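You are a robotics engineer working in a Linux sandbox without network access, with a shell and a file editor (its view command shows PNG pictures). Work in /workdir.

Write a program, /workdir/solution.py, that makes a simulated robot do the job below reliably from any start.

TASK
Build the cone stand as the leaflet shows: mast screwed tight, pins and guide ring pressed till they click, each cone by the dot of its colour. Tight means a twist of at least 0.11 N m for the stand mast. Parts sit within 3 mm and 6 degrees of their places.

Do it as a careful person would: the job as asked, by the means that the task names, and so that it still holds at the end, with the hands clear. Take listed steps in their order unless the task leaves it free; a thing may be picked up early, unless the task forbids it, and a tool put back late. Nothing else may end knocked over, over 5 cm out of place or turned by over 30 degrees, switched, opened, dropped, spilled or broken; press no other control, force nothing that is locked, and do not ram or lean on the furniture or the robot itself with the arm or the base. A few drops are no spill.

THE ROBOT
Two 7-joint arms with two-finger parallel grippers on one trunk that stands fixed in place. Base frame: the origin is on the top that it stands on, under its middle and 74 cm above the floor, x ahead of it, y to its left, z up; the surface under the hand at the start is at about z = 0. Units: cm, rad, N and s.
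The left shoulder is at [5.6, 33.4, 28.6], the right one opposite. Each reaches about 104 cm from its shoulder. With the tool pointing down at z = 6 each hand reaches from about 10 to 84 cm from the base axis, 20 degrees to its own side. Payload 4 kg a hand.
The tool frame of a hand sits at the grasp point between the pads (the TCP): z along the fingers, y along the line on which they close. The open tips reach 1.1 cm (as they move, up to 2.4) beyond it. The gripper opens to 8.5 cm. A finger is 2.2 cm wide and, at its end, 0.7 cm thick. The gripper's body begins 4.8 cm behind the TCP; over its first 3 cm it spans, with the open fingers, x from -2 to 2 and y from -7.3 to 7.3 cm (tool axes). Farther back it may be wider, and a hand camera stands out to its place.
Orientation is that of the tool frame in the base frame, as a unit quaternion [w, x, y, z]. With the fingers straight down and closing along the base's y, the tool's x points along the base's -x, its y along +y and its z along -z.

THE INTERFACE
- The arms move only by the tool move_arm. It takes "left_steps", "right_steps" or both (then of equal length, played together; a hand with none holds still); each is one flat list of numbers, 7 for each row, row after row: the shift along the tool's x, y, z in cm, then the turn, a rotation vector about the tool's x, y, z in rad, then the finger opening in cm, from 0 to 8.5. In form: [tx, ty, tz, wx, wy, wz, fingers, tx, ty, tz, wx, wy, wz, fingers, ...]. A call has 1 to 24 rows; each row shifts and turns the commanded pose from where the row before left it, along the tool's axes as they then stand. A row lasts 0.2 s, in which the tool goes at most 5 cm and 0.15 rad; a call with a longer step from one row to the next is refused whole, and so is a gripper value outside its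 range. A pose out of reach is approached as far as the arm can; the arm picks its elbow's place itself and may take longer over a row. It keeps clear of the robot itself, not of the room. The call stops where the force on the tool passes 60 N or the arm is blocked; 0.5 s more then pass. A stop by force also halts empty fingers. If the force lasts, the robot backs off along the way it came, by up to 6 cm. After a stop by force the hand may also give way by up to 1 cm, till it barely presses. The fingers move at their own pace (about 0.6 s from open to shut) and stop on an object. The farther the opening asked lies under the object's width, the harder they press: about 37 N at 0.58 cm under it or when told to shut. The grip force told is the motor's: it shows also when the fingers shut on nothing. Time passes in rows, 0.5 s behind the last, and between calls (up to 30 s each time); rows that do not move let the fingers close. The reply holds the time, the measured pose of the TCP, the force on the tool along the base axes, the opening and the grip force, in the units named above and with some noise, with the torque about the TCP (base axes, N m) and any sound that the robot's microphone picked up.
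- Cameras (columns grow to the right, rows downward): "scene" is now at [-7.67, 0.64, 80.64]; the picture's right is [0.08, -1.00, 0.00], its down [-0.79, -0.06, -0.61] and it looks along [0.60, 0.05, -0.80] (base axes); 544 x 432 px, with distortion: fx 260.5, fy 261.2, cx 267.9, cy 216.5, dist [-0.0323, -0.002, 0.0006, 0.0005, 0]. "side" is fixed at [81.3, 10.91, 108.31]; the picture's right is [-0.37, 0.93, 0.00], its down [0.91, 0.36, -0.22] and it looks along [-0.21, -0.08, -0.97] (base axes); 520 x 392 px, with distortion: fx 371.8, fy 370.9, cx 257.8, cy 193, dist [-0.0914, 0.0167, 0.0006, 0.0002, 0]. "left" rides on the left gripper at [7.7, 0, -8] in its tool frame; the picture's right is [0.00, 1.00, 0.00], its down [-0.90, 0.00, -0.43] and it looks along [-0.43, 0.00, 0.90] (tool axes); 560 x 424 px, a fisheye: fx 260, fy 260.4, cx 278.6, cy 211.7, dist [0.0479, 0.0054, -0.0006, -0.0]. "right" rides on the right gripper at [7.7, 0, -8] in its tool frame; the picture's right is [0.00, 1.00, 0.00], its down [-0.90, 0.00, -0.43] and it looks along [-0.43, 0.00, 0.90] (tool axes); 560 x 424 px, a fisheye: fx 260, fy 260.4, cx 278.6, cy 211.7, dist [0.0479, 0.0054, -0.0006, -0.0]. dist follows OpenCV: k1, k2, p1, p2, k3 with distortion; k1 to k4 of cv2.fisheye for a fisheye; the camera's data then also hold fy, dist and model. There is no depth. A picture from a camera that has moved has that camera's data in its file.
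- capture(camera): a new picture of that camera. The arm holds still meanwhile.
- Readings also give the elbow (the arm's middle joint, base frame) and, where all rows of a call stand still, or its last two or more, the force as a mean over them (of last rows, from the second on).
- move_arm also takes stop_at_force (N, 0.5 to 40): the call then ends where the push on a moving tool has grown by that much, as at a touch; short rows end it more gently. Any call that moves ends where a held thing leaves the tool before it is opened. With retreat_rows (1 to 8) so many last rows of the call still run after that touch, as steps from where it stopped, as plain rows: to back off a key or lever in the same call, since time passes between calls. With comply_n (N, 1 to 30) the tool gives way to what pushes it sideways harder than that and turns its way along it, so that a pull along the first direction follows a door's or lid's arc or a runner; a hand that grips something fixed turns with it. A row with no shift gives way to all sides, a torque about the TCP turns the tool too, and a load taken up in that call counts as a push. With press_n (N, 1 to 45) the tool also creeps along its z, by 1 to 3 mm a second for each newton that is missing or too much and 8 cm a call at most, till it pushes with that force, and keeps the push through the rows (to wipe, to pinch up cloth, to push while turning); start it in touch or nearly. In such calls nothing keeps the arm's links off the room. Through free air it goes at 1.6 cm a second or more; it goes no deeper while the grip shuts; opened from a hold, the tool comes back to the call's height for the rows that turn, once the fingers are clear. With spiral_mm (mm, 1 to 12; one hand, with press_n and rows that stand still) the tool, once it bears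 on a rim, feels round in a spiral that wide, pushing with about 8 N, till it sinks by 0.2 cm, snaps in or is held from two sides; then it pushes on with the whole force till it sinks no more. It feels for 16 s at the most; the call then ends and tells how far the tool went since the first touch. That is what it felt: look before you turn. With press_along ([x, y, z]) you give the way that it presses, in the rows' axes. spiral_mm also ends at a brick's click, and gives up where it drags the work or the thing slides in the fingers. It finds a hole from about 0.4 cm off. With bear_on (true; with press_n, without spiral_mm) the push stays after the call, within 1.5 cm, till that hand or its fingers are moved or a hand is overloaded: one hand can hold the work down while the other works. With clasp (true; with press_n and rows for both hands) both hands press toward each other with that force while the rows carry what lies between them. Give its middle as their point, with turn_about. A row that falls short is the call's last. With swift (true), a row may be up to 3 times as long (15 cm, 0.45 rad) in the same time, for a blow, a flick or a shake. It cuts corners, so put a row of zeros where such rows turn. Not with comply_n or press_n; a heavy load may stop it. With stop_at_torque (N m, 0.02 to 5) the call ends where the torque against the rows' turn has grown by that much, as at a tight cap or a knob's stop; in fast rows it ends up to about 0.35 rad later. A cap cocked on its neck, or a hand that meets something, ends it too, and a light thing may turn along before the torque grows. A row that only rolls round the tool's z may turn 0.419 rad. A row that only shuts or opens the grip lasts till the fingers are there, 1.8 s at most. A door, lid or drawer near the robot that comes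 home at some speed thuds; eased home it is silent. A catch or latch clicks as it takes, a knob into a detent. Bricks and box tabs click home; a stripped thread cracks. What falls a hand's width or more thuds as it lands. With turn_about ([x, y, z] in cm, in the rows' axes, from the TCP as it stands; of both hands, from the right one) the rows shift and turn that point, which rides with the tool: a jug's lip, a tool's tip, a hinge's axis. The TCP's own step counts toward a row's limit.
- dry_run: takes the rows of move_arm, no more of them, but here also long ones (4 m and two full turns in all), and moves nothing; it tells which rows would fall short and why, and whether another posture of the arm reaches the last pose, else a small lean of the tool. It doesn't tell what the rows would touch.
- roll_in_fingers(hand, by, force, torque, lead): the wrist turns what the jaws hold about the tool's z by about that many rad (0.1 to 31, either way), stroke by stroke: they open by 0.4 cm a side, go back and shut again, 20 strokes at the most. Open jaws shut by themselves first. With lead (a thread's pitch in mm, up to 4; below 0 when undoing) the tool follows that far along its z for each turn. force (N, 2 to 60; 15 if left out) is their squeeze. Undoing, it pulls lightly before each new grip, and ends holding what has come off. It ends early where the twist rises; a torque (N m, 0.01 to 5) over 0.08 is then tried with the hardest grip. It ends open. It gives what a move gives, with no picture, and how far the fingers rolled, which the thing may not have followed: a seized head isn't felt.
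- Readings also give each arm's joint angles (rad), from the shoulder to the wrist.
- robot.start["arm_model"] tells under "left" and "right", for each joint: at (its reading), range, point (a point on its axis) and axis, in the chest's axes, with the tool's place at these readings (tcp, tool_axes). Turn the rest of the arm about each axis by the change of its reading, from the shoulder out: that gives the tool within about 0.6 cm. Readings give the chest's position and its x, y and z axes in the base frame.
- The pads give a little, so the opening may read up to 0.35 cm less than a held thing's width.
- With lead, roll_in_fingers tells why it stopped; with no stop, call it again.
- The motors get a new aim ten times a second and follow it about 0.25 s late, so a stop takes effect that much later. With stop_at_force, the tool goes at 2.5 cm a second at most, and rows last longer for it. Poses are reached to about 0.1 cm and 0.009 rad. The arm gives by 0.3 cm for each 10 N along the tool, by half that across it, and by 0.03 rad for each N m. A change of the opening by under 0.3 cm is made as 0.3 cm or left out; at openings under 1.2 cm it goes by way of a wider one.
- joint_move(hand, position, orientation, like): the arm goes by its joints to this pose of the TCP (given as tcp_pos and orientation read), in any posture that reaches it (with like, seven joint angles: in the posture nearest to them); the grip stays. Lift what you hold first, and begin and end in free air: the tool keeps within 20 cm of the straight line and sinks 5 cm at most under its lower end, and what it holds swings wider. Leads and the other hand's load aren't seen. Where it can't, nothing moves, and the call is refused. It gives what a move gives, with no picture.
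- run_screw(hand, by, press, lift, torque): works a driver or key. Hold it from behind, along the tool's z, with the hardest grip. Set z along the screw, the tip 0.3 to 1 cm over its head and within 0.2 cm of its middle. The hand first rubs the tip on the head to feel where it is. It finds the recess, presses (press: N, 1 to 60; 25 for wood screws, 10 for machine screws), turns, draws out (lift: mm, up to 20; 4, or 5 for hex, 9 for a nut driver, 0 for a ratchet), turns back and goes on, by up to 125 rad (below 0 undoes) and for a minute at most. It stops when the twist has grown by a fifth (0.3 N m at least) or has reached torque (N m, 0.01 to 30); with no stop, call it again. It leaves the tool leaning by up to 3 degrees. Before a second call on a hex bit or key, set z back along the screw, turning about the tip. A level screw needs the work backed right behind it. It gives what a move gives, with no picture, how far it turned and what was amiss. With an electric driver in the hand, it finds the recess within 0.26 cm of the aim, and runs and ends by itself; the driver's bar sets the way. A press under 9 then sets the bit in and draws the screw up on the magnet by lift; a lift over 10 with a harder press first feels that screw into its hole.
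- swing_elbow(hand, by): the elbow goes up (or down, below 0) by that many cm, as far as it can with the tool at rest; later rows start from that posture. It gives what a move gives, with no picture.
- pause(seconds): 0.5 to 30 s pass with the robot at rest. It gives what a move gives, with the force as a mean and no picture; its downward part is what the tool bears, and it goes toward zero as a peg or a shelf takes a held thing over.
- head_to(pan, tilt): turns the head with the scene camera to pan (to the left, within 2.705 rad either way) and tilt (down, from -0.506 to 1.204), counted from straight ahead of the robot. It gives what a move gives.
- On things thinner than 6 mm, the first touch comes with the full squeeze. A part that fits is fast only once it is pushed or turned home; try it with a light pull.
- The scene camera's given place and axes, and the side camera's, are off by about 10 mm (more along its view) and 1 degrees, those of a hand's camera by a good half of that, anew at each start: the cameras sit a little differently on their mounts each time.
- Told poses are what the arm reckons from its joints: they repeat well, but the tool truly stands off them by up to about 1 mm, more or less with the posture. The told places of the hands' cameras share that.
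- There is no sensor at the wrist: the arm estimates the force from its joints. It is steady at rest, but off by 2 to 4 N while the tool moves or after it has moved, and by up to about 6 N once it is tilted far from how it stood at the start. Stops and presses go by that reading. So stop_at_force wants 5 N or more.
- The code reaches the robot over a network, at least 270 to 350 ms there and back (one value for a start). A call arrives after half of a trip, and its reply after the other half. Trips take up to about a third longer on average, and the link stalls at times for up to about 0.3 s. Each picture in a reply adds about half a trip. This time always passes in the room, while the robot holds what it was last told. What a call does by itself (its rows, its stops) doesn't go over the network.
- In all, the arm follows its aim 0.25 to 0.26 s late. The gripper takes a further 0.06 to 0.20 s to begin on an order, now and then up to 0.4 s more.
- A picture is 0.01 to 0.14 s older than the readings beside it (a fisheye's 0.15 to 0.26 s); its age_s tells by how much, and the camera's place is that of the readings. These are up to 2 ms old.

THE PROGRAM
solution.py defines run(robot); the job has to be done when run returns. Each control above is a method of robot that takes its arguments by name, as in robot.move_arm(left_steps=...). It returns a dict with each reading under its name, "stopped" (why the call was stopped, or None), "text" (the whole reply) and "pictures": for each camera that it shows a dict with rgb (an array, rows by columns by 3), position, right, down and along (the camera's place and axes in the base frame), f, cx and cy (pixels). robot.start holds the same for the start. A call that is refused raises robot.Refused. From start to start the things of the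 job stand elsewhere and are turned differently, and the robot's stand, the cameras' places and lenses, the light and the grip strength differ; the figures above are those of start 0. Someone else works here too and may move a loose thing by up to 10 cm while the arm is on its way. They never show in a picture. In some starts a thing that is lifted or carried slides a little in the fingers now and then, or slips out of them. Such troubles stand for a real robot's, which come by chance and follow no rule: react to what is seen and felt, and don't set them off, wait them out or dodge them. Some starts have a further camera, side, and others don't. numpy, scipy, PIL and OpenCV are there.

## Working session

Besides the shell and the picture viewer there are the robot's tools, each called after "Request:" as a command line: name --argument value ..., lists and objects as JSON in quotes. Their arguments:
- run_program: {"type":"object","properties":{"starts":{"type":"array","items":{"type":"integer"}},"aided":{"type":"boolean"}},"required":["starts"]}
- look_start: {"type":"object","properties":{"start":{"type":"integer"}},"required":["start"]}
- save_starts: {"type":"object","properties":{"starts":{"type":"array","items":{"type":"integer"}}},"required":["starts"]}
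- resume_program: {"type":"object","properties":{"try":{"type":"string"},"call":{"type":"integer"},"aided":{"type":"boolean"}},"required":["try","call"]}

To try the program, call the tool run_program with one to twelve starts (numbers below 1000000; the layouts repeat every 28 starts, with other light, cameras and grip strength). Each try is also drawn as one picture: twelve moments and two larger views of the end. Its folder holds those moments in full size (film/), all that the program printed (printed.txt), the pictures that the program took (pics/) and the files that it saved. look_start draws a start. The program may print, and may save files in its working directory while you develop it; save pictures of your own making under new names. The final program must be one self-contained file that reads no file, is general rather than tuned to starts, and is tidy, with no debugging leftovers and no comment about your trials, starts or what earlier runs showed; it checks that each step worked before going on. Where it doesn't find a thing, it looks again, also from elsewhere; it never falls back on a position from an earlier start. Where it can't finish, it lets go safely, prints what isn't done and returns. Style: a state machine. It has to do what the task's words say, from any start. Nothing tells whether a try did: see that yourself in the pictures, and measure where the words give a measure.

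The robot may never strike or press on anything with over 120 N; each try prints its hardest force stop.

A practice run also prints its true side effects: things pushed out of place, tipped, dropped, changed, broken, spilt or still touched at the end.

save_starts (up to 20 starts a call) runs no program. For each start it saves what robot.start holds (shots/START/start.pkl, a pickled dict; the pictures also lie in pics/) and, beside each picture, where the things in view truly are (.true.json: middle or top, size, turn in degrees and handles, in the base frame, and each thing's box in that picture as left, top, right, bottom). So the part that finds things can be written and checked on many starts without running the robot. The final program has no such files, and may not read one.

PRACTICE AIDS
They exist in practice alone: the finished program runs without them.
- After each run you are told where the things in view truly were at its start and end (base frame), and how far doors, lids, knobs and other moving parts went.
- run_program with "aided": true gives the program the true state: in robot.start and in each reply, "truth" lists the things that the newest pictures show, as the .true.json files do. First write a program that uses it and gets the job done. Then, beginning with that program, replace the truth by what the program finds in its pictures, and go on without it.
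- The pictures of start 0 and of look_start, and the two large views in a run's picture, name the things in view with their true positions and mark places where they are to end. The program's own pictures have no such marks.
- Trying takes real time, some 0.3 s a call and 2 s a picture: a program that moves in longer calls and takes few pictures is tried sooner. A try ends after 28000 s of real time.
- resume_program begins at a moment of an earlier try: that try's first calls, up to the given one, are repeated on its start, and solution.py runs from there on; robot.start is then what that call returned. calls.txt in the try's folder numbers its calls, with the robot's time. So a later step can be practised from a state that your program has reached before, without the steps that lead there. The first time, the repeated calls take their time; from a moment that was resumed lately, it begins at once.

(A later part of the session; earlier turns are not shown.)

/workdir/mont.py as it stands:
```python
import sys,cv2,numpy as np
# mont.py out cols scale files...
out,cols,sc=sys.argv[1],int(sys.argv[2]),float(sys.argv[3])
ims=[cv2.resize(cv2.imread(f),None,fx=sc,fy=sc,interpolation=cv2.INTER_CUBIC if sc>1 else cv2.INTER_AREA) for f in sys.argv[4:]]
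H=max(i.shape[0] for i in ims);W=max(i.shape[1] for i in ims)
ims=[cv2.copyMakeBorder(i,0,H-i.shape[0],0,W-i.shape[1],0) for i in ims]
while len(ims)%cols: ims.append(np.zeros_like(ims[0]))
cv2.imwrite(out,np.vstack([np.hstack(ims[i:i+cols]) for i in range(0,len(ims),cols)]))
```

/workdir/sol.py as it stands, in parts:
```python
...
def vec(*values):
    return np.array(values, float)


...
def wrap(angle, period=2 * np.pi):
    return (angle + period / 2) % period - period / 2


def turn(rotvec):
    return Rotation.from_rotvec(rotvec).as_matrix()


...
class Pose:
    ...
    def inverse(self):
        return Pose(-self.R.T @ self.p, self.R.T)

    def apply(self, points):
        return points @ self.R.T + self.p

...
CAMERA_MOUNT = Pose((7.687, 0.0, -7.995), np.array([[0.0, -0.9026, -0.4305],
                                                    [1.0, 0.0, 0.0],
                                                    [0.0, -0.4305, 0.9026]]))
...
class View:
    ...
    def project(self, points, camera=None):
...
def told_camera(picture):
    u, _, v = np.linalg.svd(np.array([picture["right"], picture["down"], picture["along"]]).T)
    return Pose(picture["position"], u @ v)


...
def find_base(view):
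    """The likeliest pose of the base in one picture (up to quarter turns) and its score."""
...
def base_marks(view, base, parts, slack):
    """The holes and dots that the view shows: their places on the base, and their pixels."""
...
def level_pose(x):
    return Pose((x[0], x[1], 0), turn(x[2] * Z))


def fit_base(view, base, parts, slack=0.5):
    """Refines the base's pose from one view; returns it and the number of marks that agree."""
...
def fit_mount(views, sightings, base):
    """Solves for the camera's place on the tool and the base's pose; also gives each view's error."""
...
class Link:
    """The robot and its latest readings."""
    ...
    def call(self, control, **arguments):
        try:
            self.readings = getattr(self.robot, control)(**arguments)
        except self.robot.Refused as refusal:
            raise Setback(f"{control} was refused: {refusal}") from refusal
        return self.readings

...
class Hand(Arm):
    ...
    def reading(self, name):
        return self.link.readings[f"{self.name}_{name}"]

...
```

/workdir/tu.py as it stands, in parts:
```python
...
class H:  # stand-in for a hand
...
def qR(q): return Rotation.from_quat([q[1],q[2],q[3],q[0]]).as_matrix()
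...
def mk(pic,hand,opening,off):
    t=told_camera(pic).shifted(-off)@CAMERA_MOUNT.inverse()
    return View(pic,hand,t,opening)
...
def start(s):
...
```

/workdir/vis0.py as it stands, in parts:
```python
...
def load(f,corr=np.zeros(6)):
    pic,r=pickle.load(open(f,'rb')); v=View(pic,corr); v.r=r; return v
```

```bash
cd /workdir; S='s/the force on the tool changed by as much as was asked; the commanded pose now lies on the row.s line, as far along as the tool got/touch/'; sed "$S" runs/012_start2/printed.txt | cut -c1-250 | head -60; echo; sed "$S" runs/012_start5/printed.txt | cut -c1-250 | head -40
```

```text
    21s [10] cpu  1.1 overlook base [51.5, -3.0, 0.0] 0.0 leaflet [20.0, 6.5, 0.0] 99
    69s [36] cpu  4.6 calibrate base [51.14, -4.63, 0.0] -0.2 leaflet [20.0, 3.5, 0.0] 97
   143s [78] cpu 45.6 survey red  [45.8, -27.6, 5.2] | gree [48.7, -19.6, 5.4] | hold [57.1, -19.6, 2.6] | hold [62.5, -28.9, 2.6] | hold [61.3, -44.9, 2.3] | guid [46.6, 22.6, 1.6] | mast [59.8, 24.6, 2.2]L | hold [60.1, -36.4, 2.2] | pin [55.6, 36.
   143s [78] cpu  0.1 choose mast at [59.84, 24.57, 2.15] left cost 0.4 lean 90 -> [51.14, -4.63, 2.3]
      fit fit_resting mast share 0.93 moved [0.14, -0.23, -0.01] [-0.4, 0.1, -0.1]
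   172s [83] cpu  0.1 approach [59.97, 24.33, 2.2]
   186s [92] cpu  0.0 grasp op 1.55 in hand [-10.13, -0.0, 1.35] axis [1.0, 0.0, -0.003] base [51.14, -4.63, 0.0] -0.2
      fit check_load mast share 0.78 moved [-0.01, -0.06, -0.14] [-1.0, 0.1, 0.0]
      fit check_load mast share 0.69 moved [0.01, -0.05, -0.07] [0.0, 0.2, 0.1]
   212s [108] cpu  0.5 hand_over op 2.16 in hand [-0.09, 0.01, 18.74] axis [0.001, 0.002, -1.0] base [51.14, -4.63, 0.0] -0.2
   225s [113] cpu  0.1 carry 
      [116] move_arm {'stop_at_force': 6} row 16 (left hand): touch  
   238s [117] cpu  0.1 steady 
      fit check_load mast share 0.96 moved [-0.03, 0.03, 0.09] [-0.1, -0.1, -0.0]
      [119] move_arm    at [0.11, 0.06, 4.91] ax [-0.006, -0.004] F [0.1, -0.8, 0.2] op 2.16
      [120] move_arm    at [-0.21, -0.06, 3.82] ax [0.008, 0.003] F [0.0, -0.6, -0.1] op 2.16
      [121] move_arm    at [0.08, -0.04, 3.81] ax [-0.003, 0.004] F [-0.7, 0.1, 0.5] op 2.16
      [122] move_arm    at [0.07, 0.09, 3.8] ax [-0.002, -0.005] F [-0.7, 0.7, 0.7] op 2.16
      [123] move_arm    at [-0.04, -0.07, 3.79] ax [-0.003, 0.004] F [0.6, -0.2, 0.2] op 2.16
      [124] move_arm    at [-0.12, 0.11, 3.74] ax [0.009, -0.006] F [-0.7, 0.1, -0.7] op 2.16
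   245s [124] cpu  0.2 align op 2.16 in hand [-0.07, 0.01, 18.65] axis [0.003, 0.001, -1.0] base [51.14, -4.65, 0.0] -0.2
      [125] move_arm {'stop_at_force': 6} row 4 (right hand): touch  at [-0.05, 0.1, 3.42] ax [0.007, -0.005] F [-0.2, 0.1, 1.5] op 2.16
      [126] move_arm {'press_n': 12}   at [-0.04, 0.09, 3.41] ax [0.007, -0.005] F [-1.2, -0.3, 10.7] op 2.16
      [127] move_arm {'stop_at_force': 6} row 3 (right hand): touch  at [-0.03, 0.06, 3.41] ax [0.008, -0.003] F [-0.5, -0.3, 0.7] op 2.16
      [128] move_arm {'press_n': 10, 'spiral_mm': 3}   at [0.22, 0.08, 3.38] ax [0.001, -0.018] F [0.7, 2.3, 8.3] op 2.16
      [129] move_arm {'stop_at_force': 6} row 3 (right hand): touch  at [0.13, -0.19, 3.34] ax [-0.0, -0.006] F [-0.5, 0.2, -0.5] op 2.16
   269s [129] cpu  0.0 insert 
insert: the mast does not go in
   270s [130] cpu  0.0 recover 
   278s [134] cpu  0.0 carry 
      [137] move_arm {'stop_at_force': 6} row 16 (left hand): touch  
   289s [138] cpu  0.0 steady 
      fit check_load mast share 0.97 moved [-0.02, 0.02, 0.06] [0.8, 0.8, 0.0]
      [140] move_arm    at [-0.09, -0.13, 4.91] ax [0.002, 0.005] F [-0.6, -0.1, 0.0] op 2.16
      [141] move_arm    at [0.07, 0.17, 3.77] ax [0.001, -0.008] F [0.2, -0.2, 0.2] op 2.16
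      [142] move_arm    at [-0.01, -0.11, 3.86] ax [-0.001, 0.004] F [-0.2, -0.6, 0.7] op 2.16
      [143] move_arm    at [-0.03, -0.01, 3.7] ax [-0.001, 0.004] F [0.2, -0.9, -0.2] op 2.16
      [144] move_arm    at [-0.02, 0.11, 3.87] ax [0.001, -0.008] F [0.2, -0.1, -0.2] op 2.16
      [145] move_arm    at [0.03, -0.01, 3.77] ax [-0.001, 0.004] F [0.2, 0.1, 0.6] op 2.16
   296s [145] cpu  0.2 align op 2.16 in hand [0.3, -0.0, 18.59] axis [-0.016, 0.002, -1.0] base [50.96, -4.46, 0.0] -1.4
      [146] move_arm {'stop_at_force': 6} row 6 (right hand): touch  at [0.07, -0.02, 2.83] ax [-0.001, -0.001] F [0.5, -0.5, 1.3] op 2.16
   298s [146] cpu  0.0 insert 
      [149] roll_in_fingers {'hand': 'right', 'by': 8, 'lead': 1.25, 'torque': 0.22} the grip shut on nothing  
      [150] roll_in_fingers {'hand': 'right', 'by': 8, 'lead': 1.25, 'torque': 0.22} the jaws are shut, and hold nothing  
      [151] roll_in_fingers {'hand': 'right', 'by': 8, 'lead': 1.25, 'torque': 0.22} the jaws are shut, and hold nothing  
      [152] roll_in_fingers {'hand': 'right', 'by': 8, 'lead': 1.25, 'torque': 0.22} the jaws are shut, and hold nothing  
      [153] roll_in_fingers {'hand': 'right', 'by': 8, 'lead': 1.25, 'torque': 0.22} the jaws are shut, and hold nothing  
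      [154] roll_in_fingers {'hand': 'right', 'by': 8, 'lead': 1.25, 'torque': 0.22} the jaws are shut, and hold nothing  
      [155] roll_in_fingers {'hand': 'right', 'by': 8, 'lead': 1.25, 'torque': 0.22} the jaws are shut, and hold nothing  
   403s [155] cpu  0.2 screw 
screw: the mast does not get tight
   409s [159] cpu  0.0 recover 
   498s [211] cpu 40.0 survey red  [45.3, -27.2, 5.8] | hold [59.8, -36.1, 2.7] | guid [46.8, 22.4, 1.5] | pin [43.1, 38.0, 5.5] | pin [47.3, 37.4, 5.6] | pin [51.3, 36.9, 5.3] | yell [48.9, -46.1, 5.6] | gree [48.3, -19.4, 5.5] | hold [61.0, -44.9, 
   498s [211] cpu  0.0 choose mast at [59.97, 24.33, 2.2] left cost 0.4 lean 90 -> [50.96, -4.46, 2.3]
choose: no mast is found within reach
   520s [215] cpu  0.0 recover 
   612s [265] cpu 44.2 survey hold [61.0, -44.9, 2.6] | red  [45.4, -27.2, 6.1] | hold [59.7, -36.1, 2.7] | yell [48.9, -46.0, 5.7] | gree [48.4, -19.4, 5.6] | guid [46.8, 22.4, 1.5] | pin [43.1, 38.0, 5.4] | pin [47.3, 37.4, 5.5] | pin [51.2, 36.9, 
   612s [265] cpu  0.0 choose mast at [59.97, 24.33, 2.2] left cost 0.4 lean 90 -> [50.96, -4.46, 2.3]
choose: no mast is found within reach
   634s [269] cpu  0.0 recover 

    21s [10] cpu  1.1 overlook base [49.5, -4.25, 0.0] 0.0 leaflet [22.0, -2.0, 0.0] 89
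    68s [36] cpu  3.8 calibrate base [49.93, -6.12, 0.0] -1.2 leaflet [22.5, -3.5, 0.0] 89
   156s [78] cpu 74.3 survey yell [52.0, -46.6, 5.8] | hold [58.4, -23.0, 2.8] | hold [58.8, -46.2, 2.8] | hold [62.1, -38.8, 2.7] | guid [45.9, 20.3, 1.6] | mast [59.5, 20.4, 2.3]L
   156s [78] cpu  0.1 choose mast at [59.45, 20.43, 2.31] left cost 0.3 lean 90 -> [49.93, -6.12, 2.3]
      fit fit_resting mast share 0.85 moved [0.06, -0.24, -0.04] [-0.8, 0.1, 1.0]
   194s [83] cpu  0.1 approach [59.64, 20.17, 2.37]
   208s [92] cpu  0.0 grasp op 1.55 in hand [-10.23, 0.04, 1.14] axis [1.0, -0.004, 0.0] base [49.93, -6.12, 0.0] -1.2
      fit check_load mast share 0.59 moved [0.1, -0.29, -0.35] [0.3, 0.0, 0.0]
      fit check_load mast share 0.68 moved [0.04, 0.03, -0.02] [-1.3, 0.7, 0.8]
   237s [111] cpu  0.5 hand_over op 2.2 in hand [-0.38, -0.03, 18.76] axis [0.026, 0.004, -1.0] base [49.93, -6.12, 0.0] -1.2
   250s [116] cpu  0.1 carry 
      [119] move_arm {'stop_at_force': 6} row 16 (left hand): touch  
   262s [120] cpu  0.1 steady 
      fit check_load mast share 0.97 moved [0.01, 0.01, -0.01] [1.6, 1.4, 0.0]
      [122] move_arm    at [0.04, 0.03, 4.97] ax [-0.002, -0.001] F [0.5, 0.4, 0.9] op 2.2
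      [123] move_arm    at [0.03, 0.02, 3.74] ax [-0.002, -0.001] F [-1.3, 0.1, 2.7] op 2.2
      [124] move_arm    at [-0.15, 0.05, 3.83] ax [0.008, -0.003] F [0.1, -0.5, 1.3] op 2.2
      [125] move_arm    at [0.04, -0.15, 3.79] ax [-0.003, 0.008] F [-0.4, 0.0, 1.4] op 2.2
      [126] move_arm    at [0.12, 0.02, 3.79] ax [-0.002, -0.001] F [-1.4, -0.3, 0.7] op 2.2
      [127] move_arm    at [0.02, 0.0, 3.85] ax [-0.002, -0.001] F [-0.4, -0.7, -0.1] op 2.2
   269s [127] cpu  0.2 align op 2.2 in hand [0.28, 0.01, 18.77] axis [-0.01, 0.002, -1.0] base [49.92, -6.13, 0.0] -1.1
      [128] move_arm {'stop_at_force': 6} row 6 (right hand): touch  at [0.02, 0.06, 2.88] ax [-0.002, -0.001] F [-1.2, -1.1, 2.2] op 2.2
   271s [128] cpu  0.0 insert 
      [132] roll_in_fingers {'hand': 'right', 'by': 8, 'lead': 1.25, 'torque': 0.22} the twist at the wrist rose to the torque asked for  
   393s [132] cpu  0.2 screw 
   398s [135] cpu  0.0 release 
      fit verify mast share 0.84 moved [-0.02, -0.03, 0.14] [0.1, -0.1, 0.0]
mast: 0.15 cm from its place
   398s [136] cpu  0.2 verify 
   398s [136] cpu  0.0 choose mast at [59.64, 20.17, 2.37] left cost 0.3 lean 90 -> [50.0, -6.08, 2.3]
choose: no pin is found within reach
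   401s [138] cpu  0.0 recover 
   492s [188] cpu 56.4 survey yell [52.3, -47.2, 5.2] | guid [45.9, 20.0, 1.6] | red  [45.6, -29.6, 5.4] | hold [58.7, -23.7, 2.7]
   492s [188] cpu  0.0 choose mast at [59.64, 20.17, 2.37] left cost 0.3 lean 90 -> [50.0, -6.08, 2.3]
choose: no pin is found within reach
   519s [192] cpu  0.0 recover 
   605s [241] cpu 46.6 survey guid [46.0, 20.1, 1.5] | red  [45.7, -29.5, 5.3] | gree [50.7, -22.9, 5.5] | hold [58.7, -23.6, 2.7]
   605s [241] cpu  0.0 choose mast at [59.64, 20.17, 2.37] left cost 0.3 lean 90 -> [50.0, -6.08, 2.3]
choose: no pin is found within reach
   628s [245] cpu  0.0 recover 
```

```bash
cd /workdir; P=runs/012_start5/pics; ls $P/*.png | wc -l; python mont.py v.png 4 0.8 $(ls $P/*.png | sed -n '6,21p')
```

```text
116
```

View /workdir/v.png

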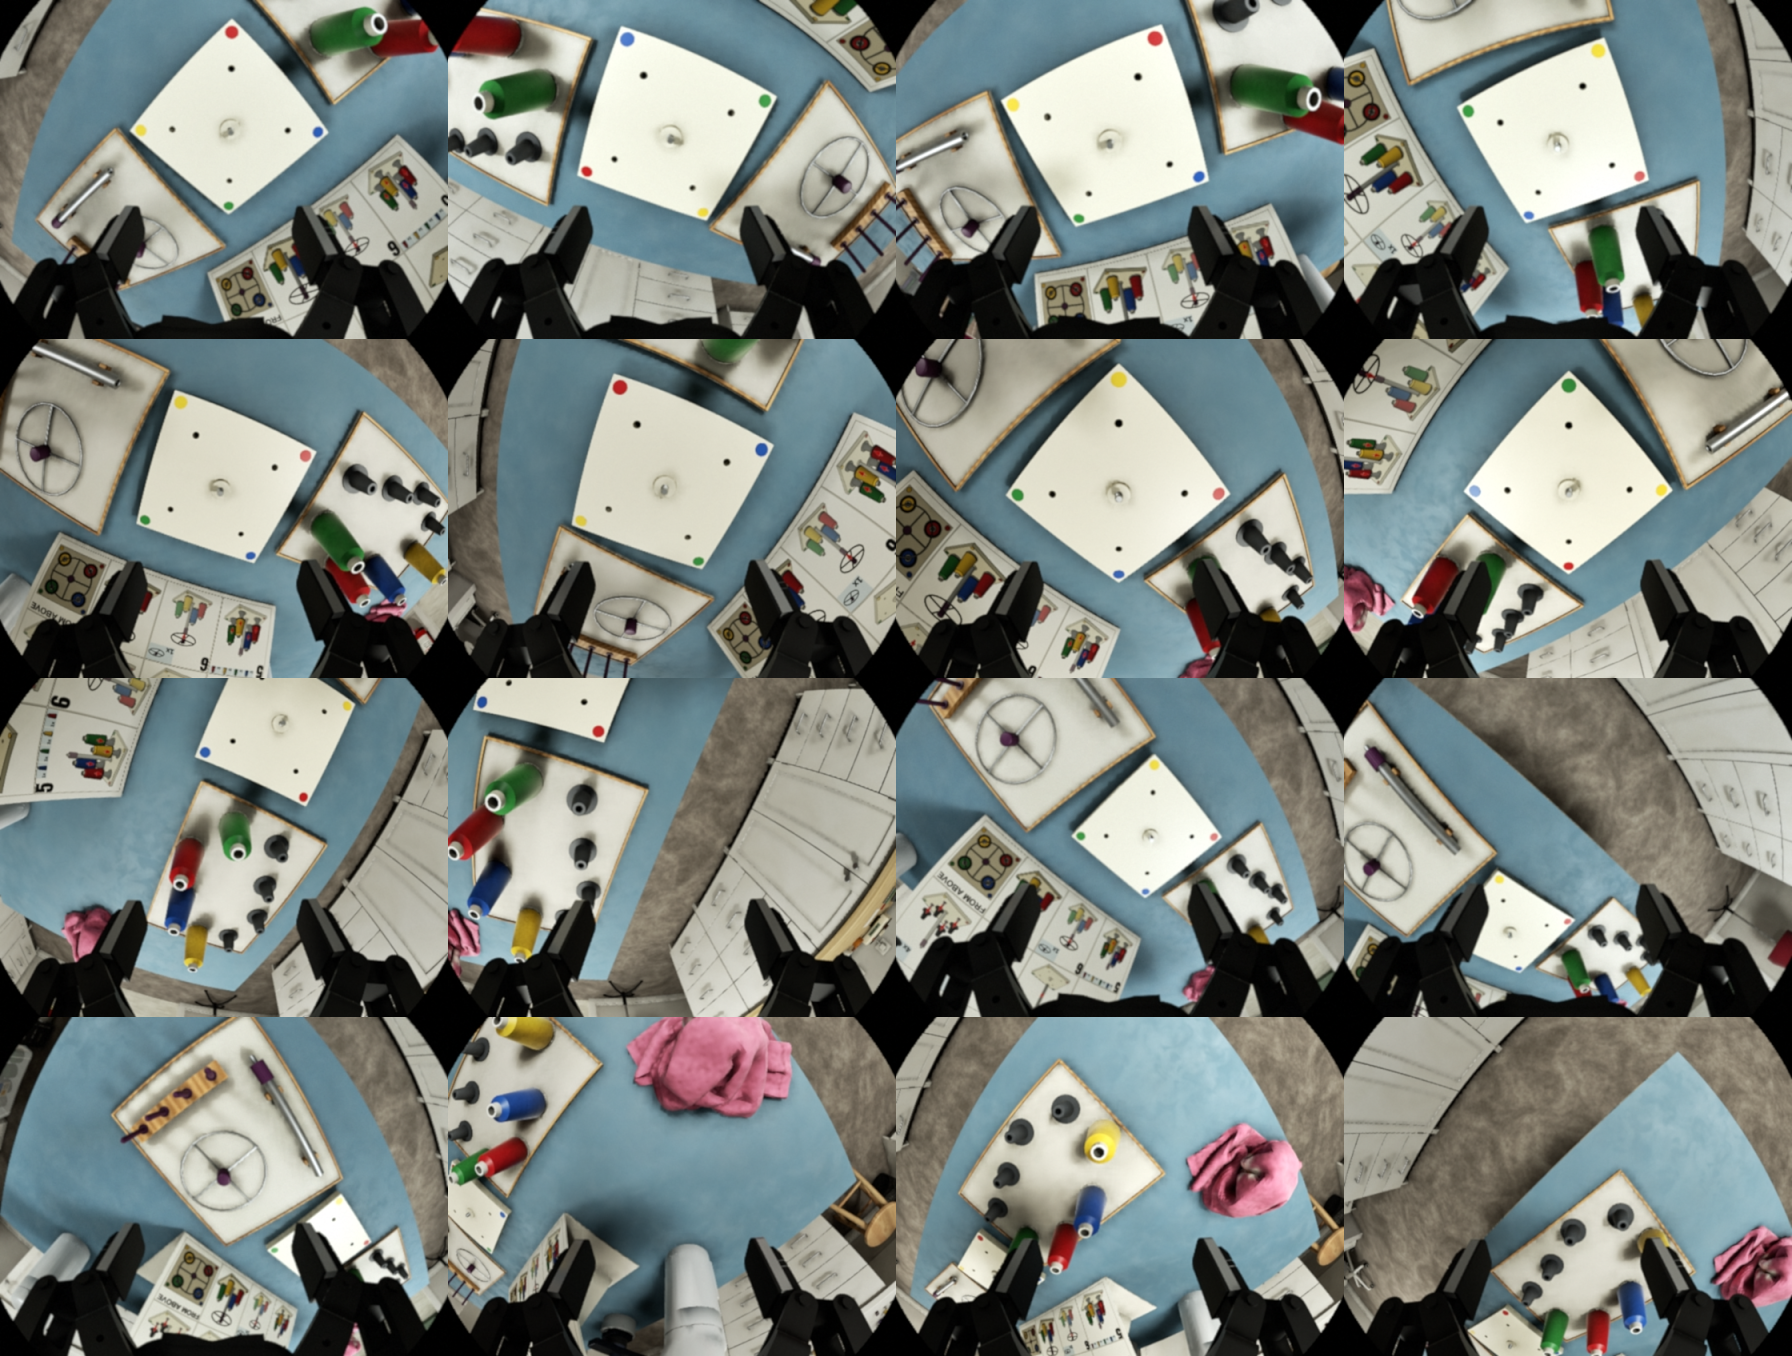

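```bash
cd /workdir; cat >> tu.py <<'EOF'
import os
def pics_of(run):
    out=[]
    for f in sorted(glob.glob(f'runs/{run}/pics/*.png'),key=lambda f:int(os.path.basename(f).split('_')[0])):
        n,c=os.path.basename(f)[:-4].split('_')
        p=json.load(open(f[:-4]+'.json')); p['rgb']=cv2.imread(f)[:,:,::-1].copy(); out.append((int(n),c,p))
    return out
def raw_views(run,s,count=None):
    d,V,th=start(s); hands={}; off={}
    for h in('left','right'):
        hands[h]=H(); hands[h].name=h
        off[h]=told_camera(d['pictures'][h]).p-(Pose(d[h+'_tcp_pos'],qR(d[h+'_orientation']))@CAMERA_MOUNT).p
    vs=[]
    for n,c,p in pics_of(run):
        if n and c in hands:
            v=mk(p,hands[c],8.5,off[c]); v.n=n; vs.append(v)
            if len(vs)==count: break
    return vs,hands,th
EOF
cat > t12.py <<'EOF'
from tu import *
for s in (1,2,4,5):
    vs,hands,th=raw_views(f'012_start{s}',s,8)
    T=[t for t in th if 'base' in t['name']][0]; print('start',s,T['centre'],T['yaw'],vs[0].focal,vs[0].dist[:4])
    for h in hands:
        views=[v for v in vs if v.hand is hands[h]]; sg=[]; b0=None
        for v in views:
            b,_=find_base(v)
            if b0 is not None: b=level_pose([*b.p[:2],b0.yaw+wrap(b.yaw-b0.yaw,np.pi/2)])
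            b=fit_base(v,b,[])[0]; b0=b; sg.append(base_marks(v,b,[],0.4))
        m,b,e=fit_mount(views,sg,b)
        d=CAMERA_MOUNT.inverse()@m
        print(' ',h,[len(x[0]) for x in sg],'base',b.p.round(2),np.degrees(b.yaw).round(2),'mount',d.p.round(2),np.degrees(Rotation.from_matrix(d.R).as_rotvec()).round(2),'err',np.round(e,2))
        # free PnP per view, with f scale
        f0=views[0].focal.copy()
        for free in (0,1):
            def res(x):
                out=[]
                for i,(v,(mk_,px)) in enumerate(zip(views,sg)):
                    v.focal=f0*(1+free*x[0]); y=x[1+6*i:7+6*i]
                    out.append((v.project(b.apply(mk_),v.tool@m@Pose(y[:3],turn(y[3:])))-px).ravel())
                return np.r_[np.concatenate(out),x[0]*1e-3]
            r=least_squares(res,np.zeros(25),x_scale=[0.01]+[1,1,1,.03,.03,.03]*4)
            print('    pnp f',r.x[0].round(4),'rms',np.sqrt(np.mean(r.fun**2)).round(3), [ (np.round(r.x[1+6*i:4+6*i],2).tolist(),np.degrees(r.x[4+6*i:7+6*i]).round(2).tolist()) for i in range(4)] if not free else '')
            for v in views: v.focal=f0
EOF
export OMP_NUM_THREADS=1 OPENBLAS_NUM_THREADS=1; python t12.py
```

```text
start 1 [50.5, 2.4, 1.7] 84.0 [260.  260.4] [ 0.0479  0.0054 -0.0006 -0.    ]
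  left [8, 8, 8, 8] base [50.62  2.41  0.  ] 83.28 mount [ 0.12 -0.18 -0.25] [ 0.22 -0.38 -0.46] err [0.1  0.26 0.22 0.26]
    pnp f 0.0 rms 0.092 [([-0.05, -0.09, 0.01], [-0.16, 0.11, 0.07]), ([-0.01, 0.05, -0.0], [0.08, -0.01, 0.06]), ([-0.03, -0.04, 0.02], [-0.1, 0.11, 0.02]), ([0.02, -0.06, -0.03], [-0.12, -0.08, -0.09])]
    pnp f 0.0068 rms 0.088 
  right [8, 8, 8, 8] base [50.53  2.42  0.  ] 83.78 mount [0.19 0.67 0.99] [-0.51  0.4  -0.46] err [0.21 0.15 0.27 0.18]
    pnp f 0.0 rms 0.087 [([-0.12, -0.08, 0.01], [-0.15, 0.22, 0.06]), ([-0.04, 0.08, 0.03], [0.22, 0.07, 0.06]), ([-0.07, -0.03, -0.02], [-0.11, 0.2, 0.06]), ([0.02, -0.07, -0.03], [-0.15, -0.03, -0.04])]
    pnp f 0.0078 rms 0.081 
start 2 [51.1, -4.7, 1.7] 89.0 [260.  260.4] [ 0.0479  0.0054 -0.0006 -0.    ]
  left [8, 8, 8, 8] base [51.05 -4.57  0.  ] -0.04 mount [-0.63 -0.43 -0.54] [ 0.45  0.19 -0.64] err [0.24 0.17 0.41 0.18]
    pnp f 0.0 rms 0.083 [([-0.19, 0.07, 0.02], [0.14, 0.34, 0.11]), ([-0.01, 0.03, -0.0], [0.04, 0.02, -0.03]), ([-0.17, 0.04, 0.01], [0.1, 0.46, 0.14]), ([-0.14, -0.11, 0.02], [-0.21, 0.27, 0.07])]
    pnp f 0.012 rms 0.07 
  right [8, 8, 8, 8] base [51.14 -4.63  0.  ] -0.18 mount [-0.23 -0.45  0.47] [-0.43  0.53 -0.39] err [0.15 0.09 0.13 0.17]
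    pnp f 0.0 rms 0.083 [([-0.01, -0.01, -0.03], [-0.03, 0.03, 0.01]), ([-0.0, 0.0, -0.01], [-0.0, 0.02, 0.02]), ([0.02, 0.0, 0.02], [0.03, -0.07, -0.03]), ([0.04, 0.02, 0.02], [0.04, -0.09, -0.04])]
    pnp f 0.0089 rms 0.074 
start 4 [47.6, 3.6, 1.7] 89.0 [260.  260.4] [ 0.0479  0.0054 -0.0006 -0.    ]
  left [8, 8, 8, 8] base [47.55  3.67  0.  ] 88.65 mount [-0.2  -0.05  0.95] [ 0.28  0.03 -0.39] err [0.18 0.21 0.12 0.17]
    pnp f 0.0 rms 0.091 [([-0.02, 0.08, -0.01], [0.19, 0.05, 0.02]), ([0.09, 0.01, -0.0], [-0.0, -0.2, -0.09]), ([-0.08, 0.02, 0.01], [0.05, 0.21, 0.06]), ([-0.08, -0.12, 0.0], [-0.27, 0.16, 0.09])]
    pnp f 0.0067 rms 0.087 
  right [8, 8, 8, 8] base [47.62  3.51  0.  ] 88.2 mount [ 0.31  0.82 -0.18] [-0.1   0.01 -0.13] err [0.1  0.2  0.14 0.12]
    pnp f 0.0 rms 0.097 [([-0.01, -0.01, -0.01], [-0.01, 0.03, 0.01]), ([0.04, -0.02, 0.01], [-0.06, -0.11, -0.01]), ([0.01, -0.02, -0.01], [-0.06, -0.01, -0.01]), ([-0.01, -0.04, 0.0], [-0.08, 0.01, -0.03])]
    pnp f 0.0109 rms 0.088 
start 5 [49.9, -6.1, 1.7] 90.0 [260.  260.4] [ 0.0479  0.0054 -0.0006 -0.    ]
  left [8, 8, 8, 8] base [49.83 -6.05  0.  ] 0.92 mount [0.16 0.19 0.42] [-0.5   0.62 -0.91] err [0.24 0.18 0.29 0.18]
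    pnp f 0.0 rms 0.078 [([0.05, -0.01, 0.03], [0.0, -0.07, 0.02]), ([0.1, 0.04, 0.03], [0.11, -0.22, -0.09]), ([-0.02, 0.03, -0.0], [0.09, -0.0, -0.05]), ([0.06, -0.03, -0.04], [-0.11, -0.11, -0.02])]
    pnp f 0.0075 rms 0.073 
  right [8, 8, 8, 8] base [49.93 -6.12  0.  ] -1.15 mount [ 0.22 -0.48  0.77] [ 0.09 -0.08  1.19] err [0.16 0.17 0.13 0.13]
    pnp f 0.0 rms 0.072 [([-0.02, -0.02, -0.01], [-0.07, 0.01, 0.01]), ([-0.04, 0.02, -0.02], [0.05, 0.09, 0.07]), ([-0.02, -0.03, 0.02], [-0.07, 0.05, 0.0]), ([-0.01, 0.06, 0.01], [0.16, 0.05, -0.02])]
    pnp f 0.0095 rms 0.06 
```

```bash
cd /workdir; cat sol.py > solution.py; cat >> solution.py <<'EOF'


def run(robot):
    import pickle
    link = Link(robot); hand = Hand(link, "left"); rng = np.random.default_rng(0)
    c = [hand.pose]; log = []
    def go(rows, tag, **kw):
        for r in rows: c[0] = c[0] @ Pose(r[:3], turn(vec(*r[3:6])))
        rep = link.call("move_arm", left_steps=np.c_[np.array(rows, float), np.full(len(rows), 8.5)].ravel().tolist(), **kw)
        e = c[0].inverse() @ hand.pose
        print(tag, 'meas', hand.reading('tcp_pos'), hand.reading('orientation'), 'err', e.p.round(2), (1000 * Rotation.from_matrix(e.R).as_rotvec()).round(0), hand.reading('joint angles'))
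    go([[0, 0, 0, 0, 0, 0]], 'zero')
    go([[0, 0, 2, 0, 0, 0.1]] * 3, 'big')
    for i in range(14): go([[0.02, 0, 0, 0, 0, 0]], 'x.02')
    for i in range(8): go([[-0.02, 0, 0, 0, 0, 0]], '-x.02')
    for i in range(14): go([[0, 0, 0, 0.002, 0, 0]], 'r.002')
    for i in range(8): go([[0, 0, 0, -0.002, 0, 0]], '-r.002')
    for i in range(2): go([[0, 0, 0, 0, 0, 0]] * 4, 'zero')
    for i in range(14): go([np.r_[rng.normal(size=3) * 0.5, 0, 0, 0]], 'shift')
    for i in range(14): go([np.r_[rng.normal(size=3) * 0.5, rng.normal(size=3) * 0.03]], 'both')
    for i in range(6): go([[0, 0, 0.3 * (-1) ** i, 0, 0, 0]] * 4, 'updown')
    for i in range(8):
        d = np.r_[rng.normal(size=2) * 0.04, 0, 0, 0, 0]
        go([[0.3, 0.3, -0.3, 0.02, 0.02, 0], [0] * 6, np.r_[-0.3, -0.3, 0.3, -0.02, -0.02, 0] + d], 'wiggle')
EOF
```

```text
(no output)
```

Request:
run_program --starts '[1]' --aided true

```text
start 1: the program ran to its end; ended at 97 s after 90 calls; force stops 0; side effects: none; picture: runs/013_start1/film.png
truly, at the start (base frame, cm): cone stand base middle [50.5, 2.4, 1.7], turned 84.0 degrees; cone holder middle [61.2, -38.6, 2.6], turned -79.0 degrees; red rayon cone middle [48.9, -21.8, 5.5], turned -1.0 degrees; cone holder middle [59.2, -29.7, 2.6], turned -1.0 degrees; yellow rayon cone middle [48.5, -37.4, 5.5], turned -1.0 degrees; cone holder middle [54.9, -20.7, 2.6], turned -2.0 degrees; green rayon cone middle [50.1, -12.6, 5.5], turned 59.0 degrees; cone holder middle [59.5, -14.5, 2.6], turned -1.0 degrees; blue rayon cone middle [48.7, -29.6, 5.5], turned -1.0 degrees; spool pin middle [56.0, 42.8, 5.2], turned 1.0 degrees; spool pin middle [51.8, 42.7, 5.2], turned 1.0 degrees; spool pin middle [47.6, 42.7, 5.2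], turned 1.0 degrees; spool pin middle [43.4, 42.6, 5.2], turned 1.0 degrees; stand mast middle [62.2, 31.4, 2.1], turned -179.0 degrees; guide ring middle [48.8, 28.3, 1.8], turned 178.0 degrees; stand parts tray middle [53.2, 32.2, 1.0], turned 91.0 degrees
truly, at the end (base frame, cm): cone stand base middle [50.5, 2.4, 1.7], turned 84.0 degrees; cone holder middle [61.2, -38.6, 2.6], turned -79.0 degrees; red rayon cone middle [48.9, -21.8, 5.5], turned -1.0 degrees; cone holder middle [59.2, -29.7, 2.6], turned -1.0 degrees; yellow rayon cone middle [48.5, -37.4, 5.5], turned -1.0 degrees; cone holder middle [54.9, -20.7, 2.6], turned -2.0 degrees; green rayon cone middle [50.1, -12.6, 5.5], turned 59.0 degrees; cone holder middle [59.5, -14.5, 2.6], turned -1.0 degrees; blue rayon cone middle [48.7, -29.6, 5.5], turned -1.0 degrees; spool pin middle [56.0, 42.8, 5.2], turned 1.0 degrees; spool pin middle [51.8, 42.7, 5.2], turned 1.0 degrees; spool pin middle [47.6, 42.7, 5.2], turned 1.0 degrees; spool pin middle [43.4, 42.6, 5.2], turned 1.0 degrees; stand mast middle [62.2, 31.4, 2.1], turned -179.0 degrees; guide ring middle [48.8, 28.3, 1.8], turned 178.0 degrees; stand parts tray middle [53.2, 32.2, 1.0], turned 91.0 degrees
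.034, 0.25, 0.962, 0.101] err [-0.01 -0.01  0.01] [-4.  3.  0.] [-0.436, 0.576, -1.295, 1.972, 0.826, 1.21, 2.433]
both meas [40.29, 23.2, 18.9] [0.02, 0.266, 0.959, 0.091] err [-0.02  0.03  0.01] [ 1. -4. -0.] [-0.443, 0.604, -1.3, 1.976, 0.822, 1.21, 2.468]
both meas [40.24, 23.78, 18.98] [0.026, 0.255, 0.96, 0.11] err [-0.07  0.09 -0.01] [4. 1. 1.] [-0.422, 0.581, -1.278, 1.991, 0.838, 1.211, 2.424]
updown meas [40.28, 24.03, 17.76] [0.026, 0.255, 0.96, 0.11] err [0.01 0.04 0.03] [4. 1. 1.] [-0.41, 0.6, -1.255, 2.014, 0.864, 1.185, 2.403]
updown meas [40.19, 23.76, 18.96] [0.026, 0.254, 0.961, 0.11] err [-0.04  0.04  0.  ] [ 4.  1. -1.] [-0.421, 0.581, -1.278, 1.993, 0.836, 1.21, 2.424]
updown meas [40.32, 24.0, 17.81] [0.027, 0.255, 0.96, 0.11] err [-0.04  0.04 -0.02] [ 3. -1.  1.] [-0.41, 0.599, -1.255, 2.011, 0.862, 1.185, 2.405]
updown meas [40.23, 23.77, 18.97] [0.027, 0.255, 0.96, 0.11] err [-0.07  0.07 -0.  ] [ 3. -1.  1.] [-0.421, 0.579, -1.276, 1.991, 0.836, 1.208, 2.426]
updown meas [40.26, 24.01, 17.79] [0.026, 0.255, 0.96, 0.11] err [ 0.02  0.02 -0.  ] [4. 1. 1.] [-0.41, 0.597, -1.253, 2.014, 0.862, 1.183, 2.405]
updown meas [40.22, 23.78, 18.96] [0.026, 0.255, 0.96, 0.11] err [-0.05  0.07  0.01] [4. 1. 1.] [-0.421, 0.579, -1.274, 1.991, 0.836, 1.208, 2.426]
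wiggle meas [40.18, 23.76, 18.98] [0.025, 0.253, 0.961, 0.11] err [ 0.02  0.04 -0.02] [ 4.  3. -3.] [-0.419, 0.579, -1.274, 1.99, 0.833, 1.21, 2.426]
wiggle meas [40.17, 23.75, 18.97] [0.025, 0.252, 0.961, 0.11] err [ 0.04  0.07 -0.01] [ 4.  3. -5.] [-0.419, 0.578, -1.272, 1.991, 0.833, 1.208, 2.424]
wiggle meas [40.26, 23.66, 18.89] [0.027, 0.252, 0.961, 0.114] err [-0.04  0.01  0.06] [-4.  2. -5.] [-0.405, 0.578, -1.264, 1.99, 0.838, 1.21, 2.414]
wiggle meas [40.22, 23.74, 18.98] [0.026, 0.252, 0.961, 0.113] err [ 0.01  0.03 -0.02] [-2.  3. -5.] [-0.41, 0.578, -1.267, 1.99, 0.834, 1.211, 2.423]
wiggle meas [40.19, 23.76, 19.0] [0.026, 0.252, 0.961, 0.112] err [ 0.04  0.   -0.04] [ 0.  2. -5.] [-0.414, 0.576, -1.267, 1.99, 0.833, 1.21, 2.423]
wiggle meas [40.24, 23.88, 18.97] [0.026, 0.253, 0.961, 0.112] err [-0.    0.08  0.02] [ 0.  2. -3.] [-0.417, 0.576, -1.269, 1.99, 0.833, 1.208, 2.428]
wiggle meas [40.31, 23.84, 19.01] [0.027, 0.253, 0.96, 0.113] err [ 0.    0.05 -0.02] [-3.  1. -3.] [-0.415, 0.576, -1.267, 1.99, 0.834, 1.208, 2.428]
wiggle meas [40.3, 23.84, 19.0] [0.025, 0.254, 0.96, 0.111] err [-0.01  0.03 -0.02] [ 2.  3. -1.] [-0.415, 0.578, -1.267, 1.988, 0.831, 1.21, 2.433]
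```

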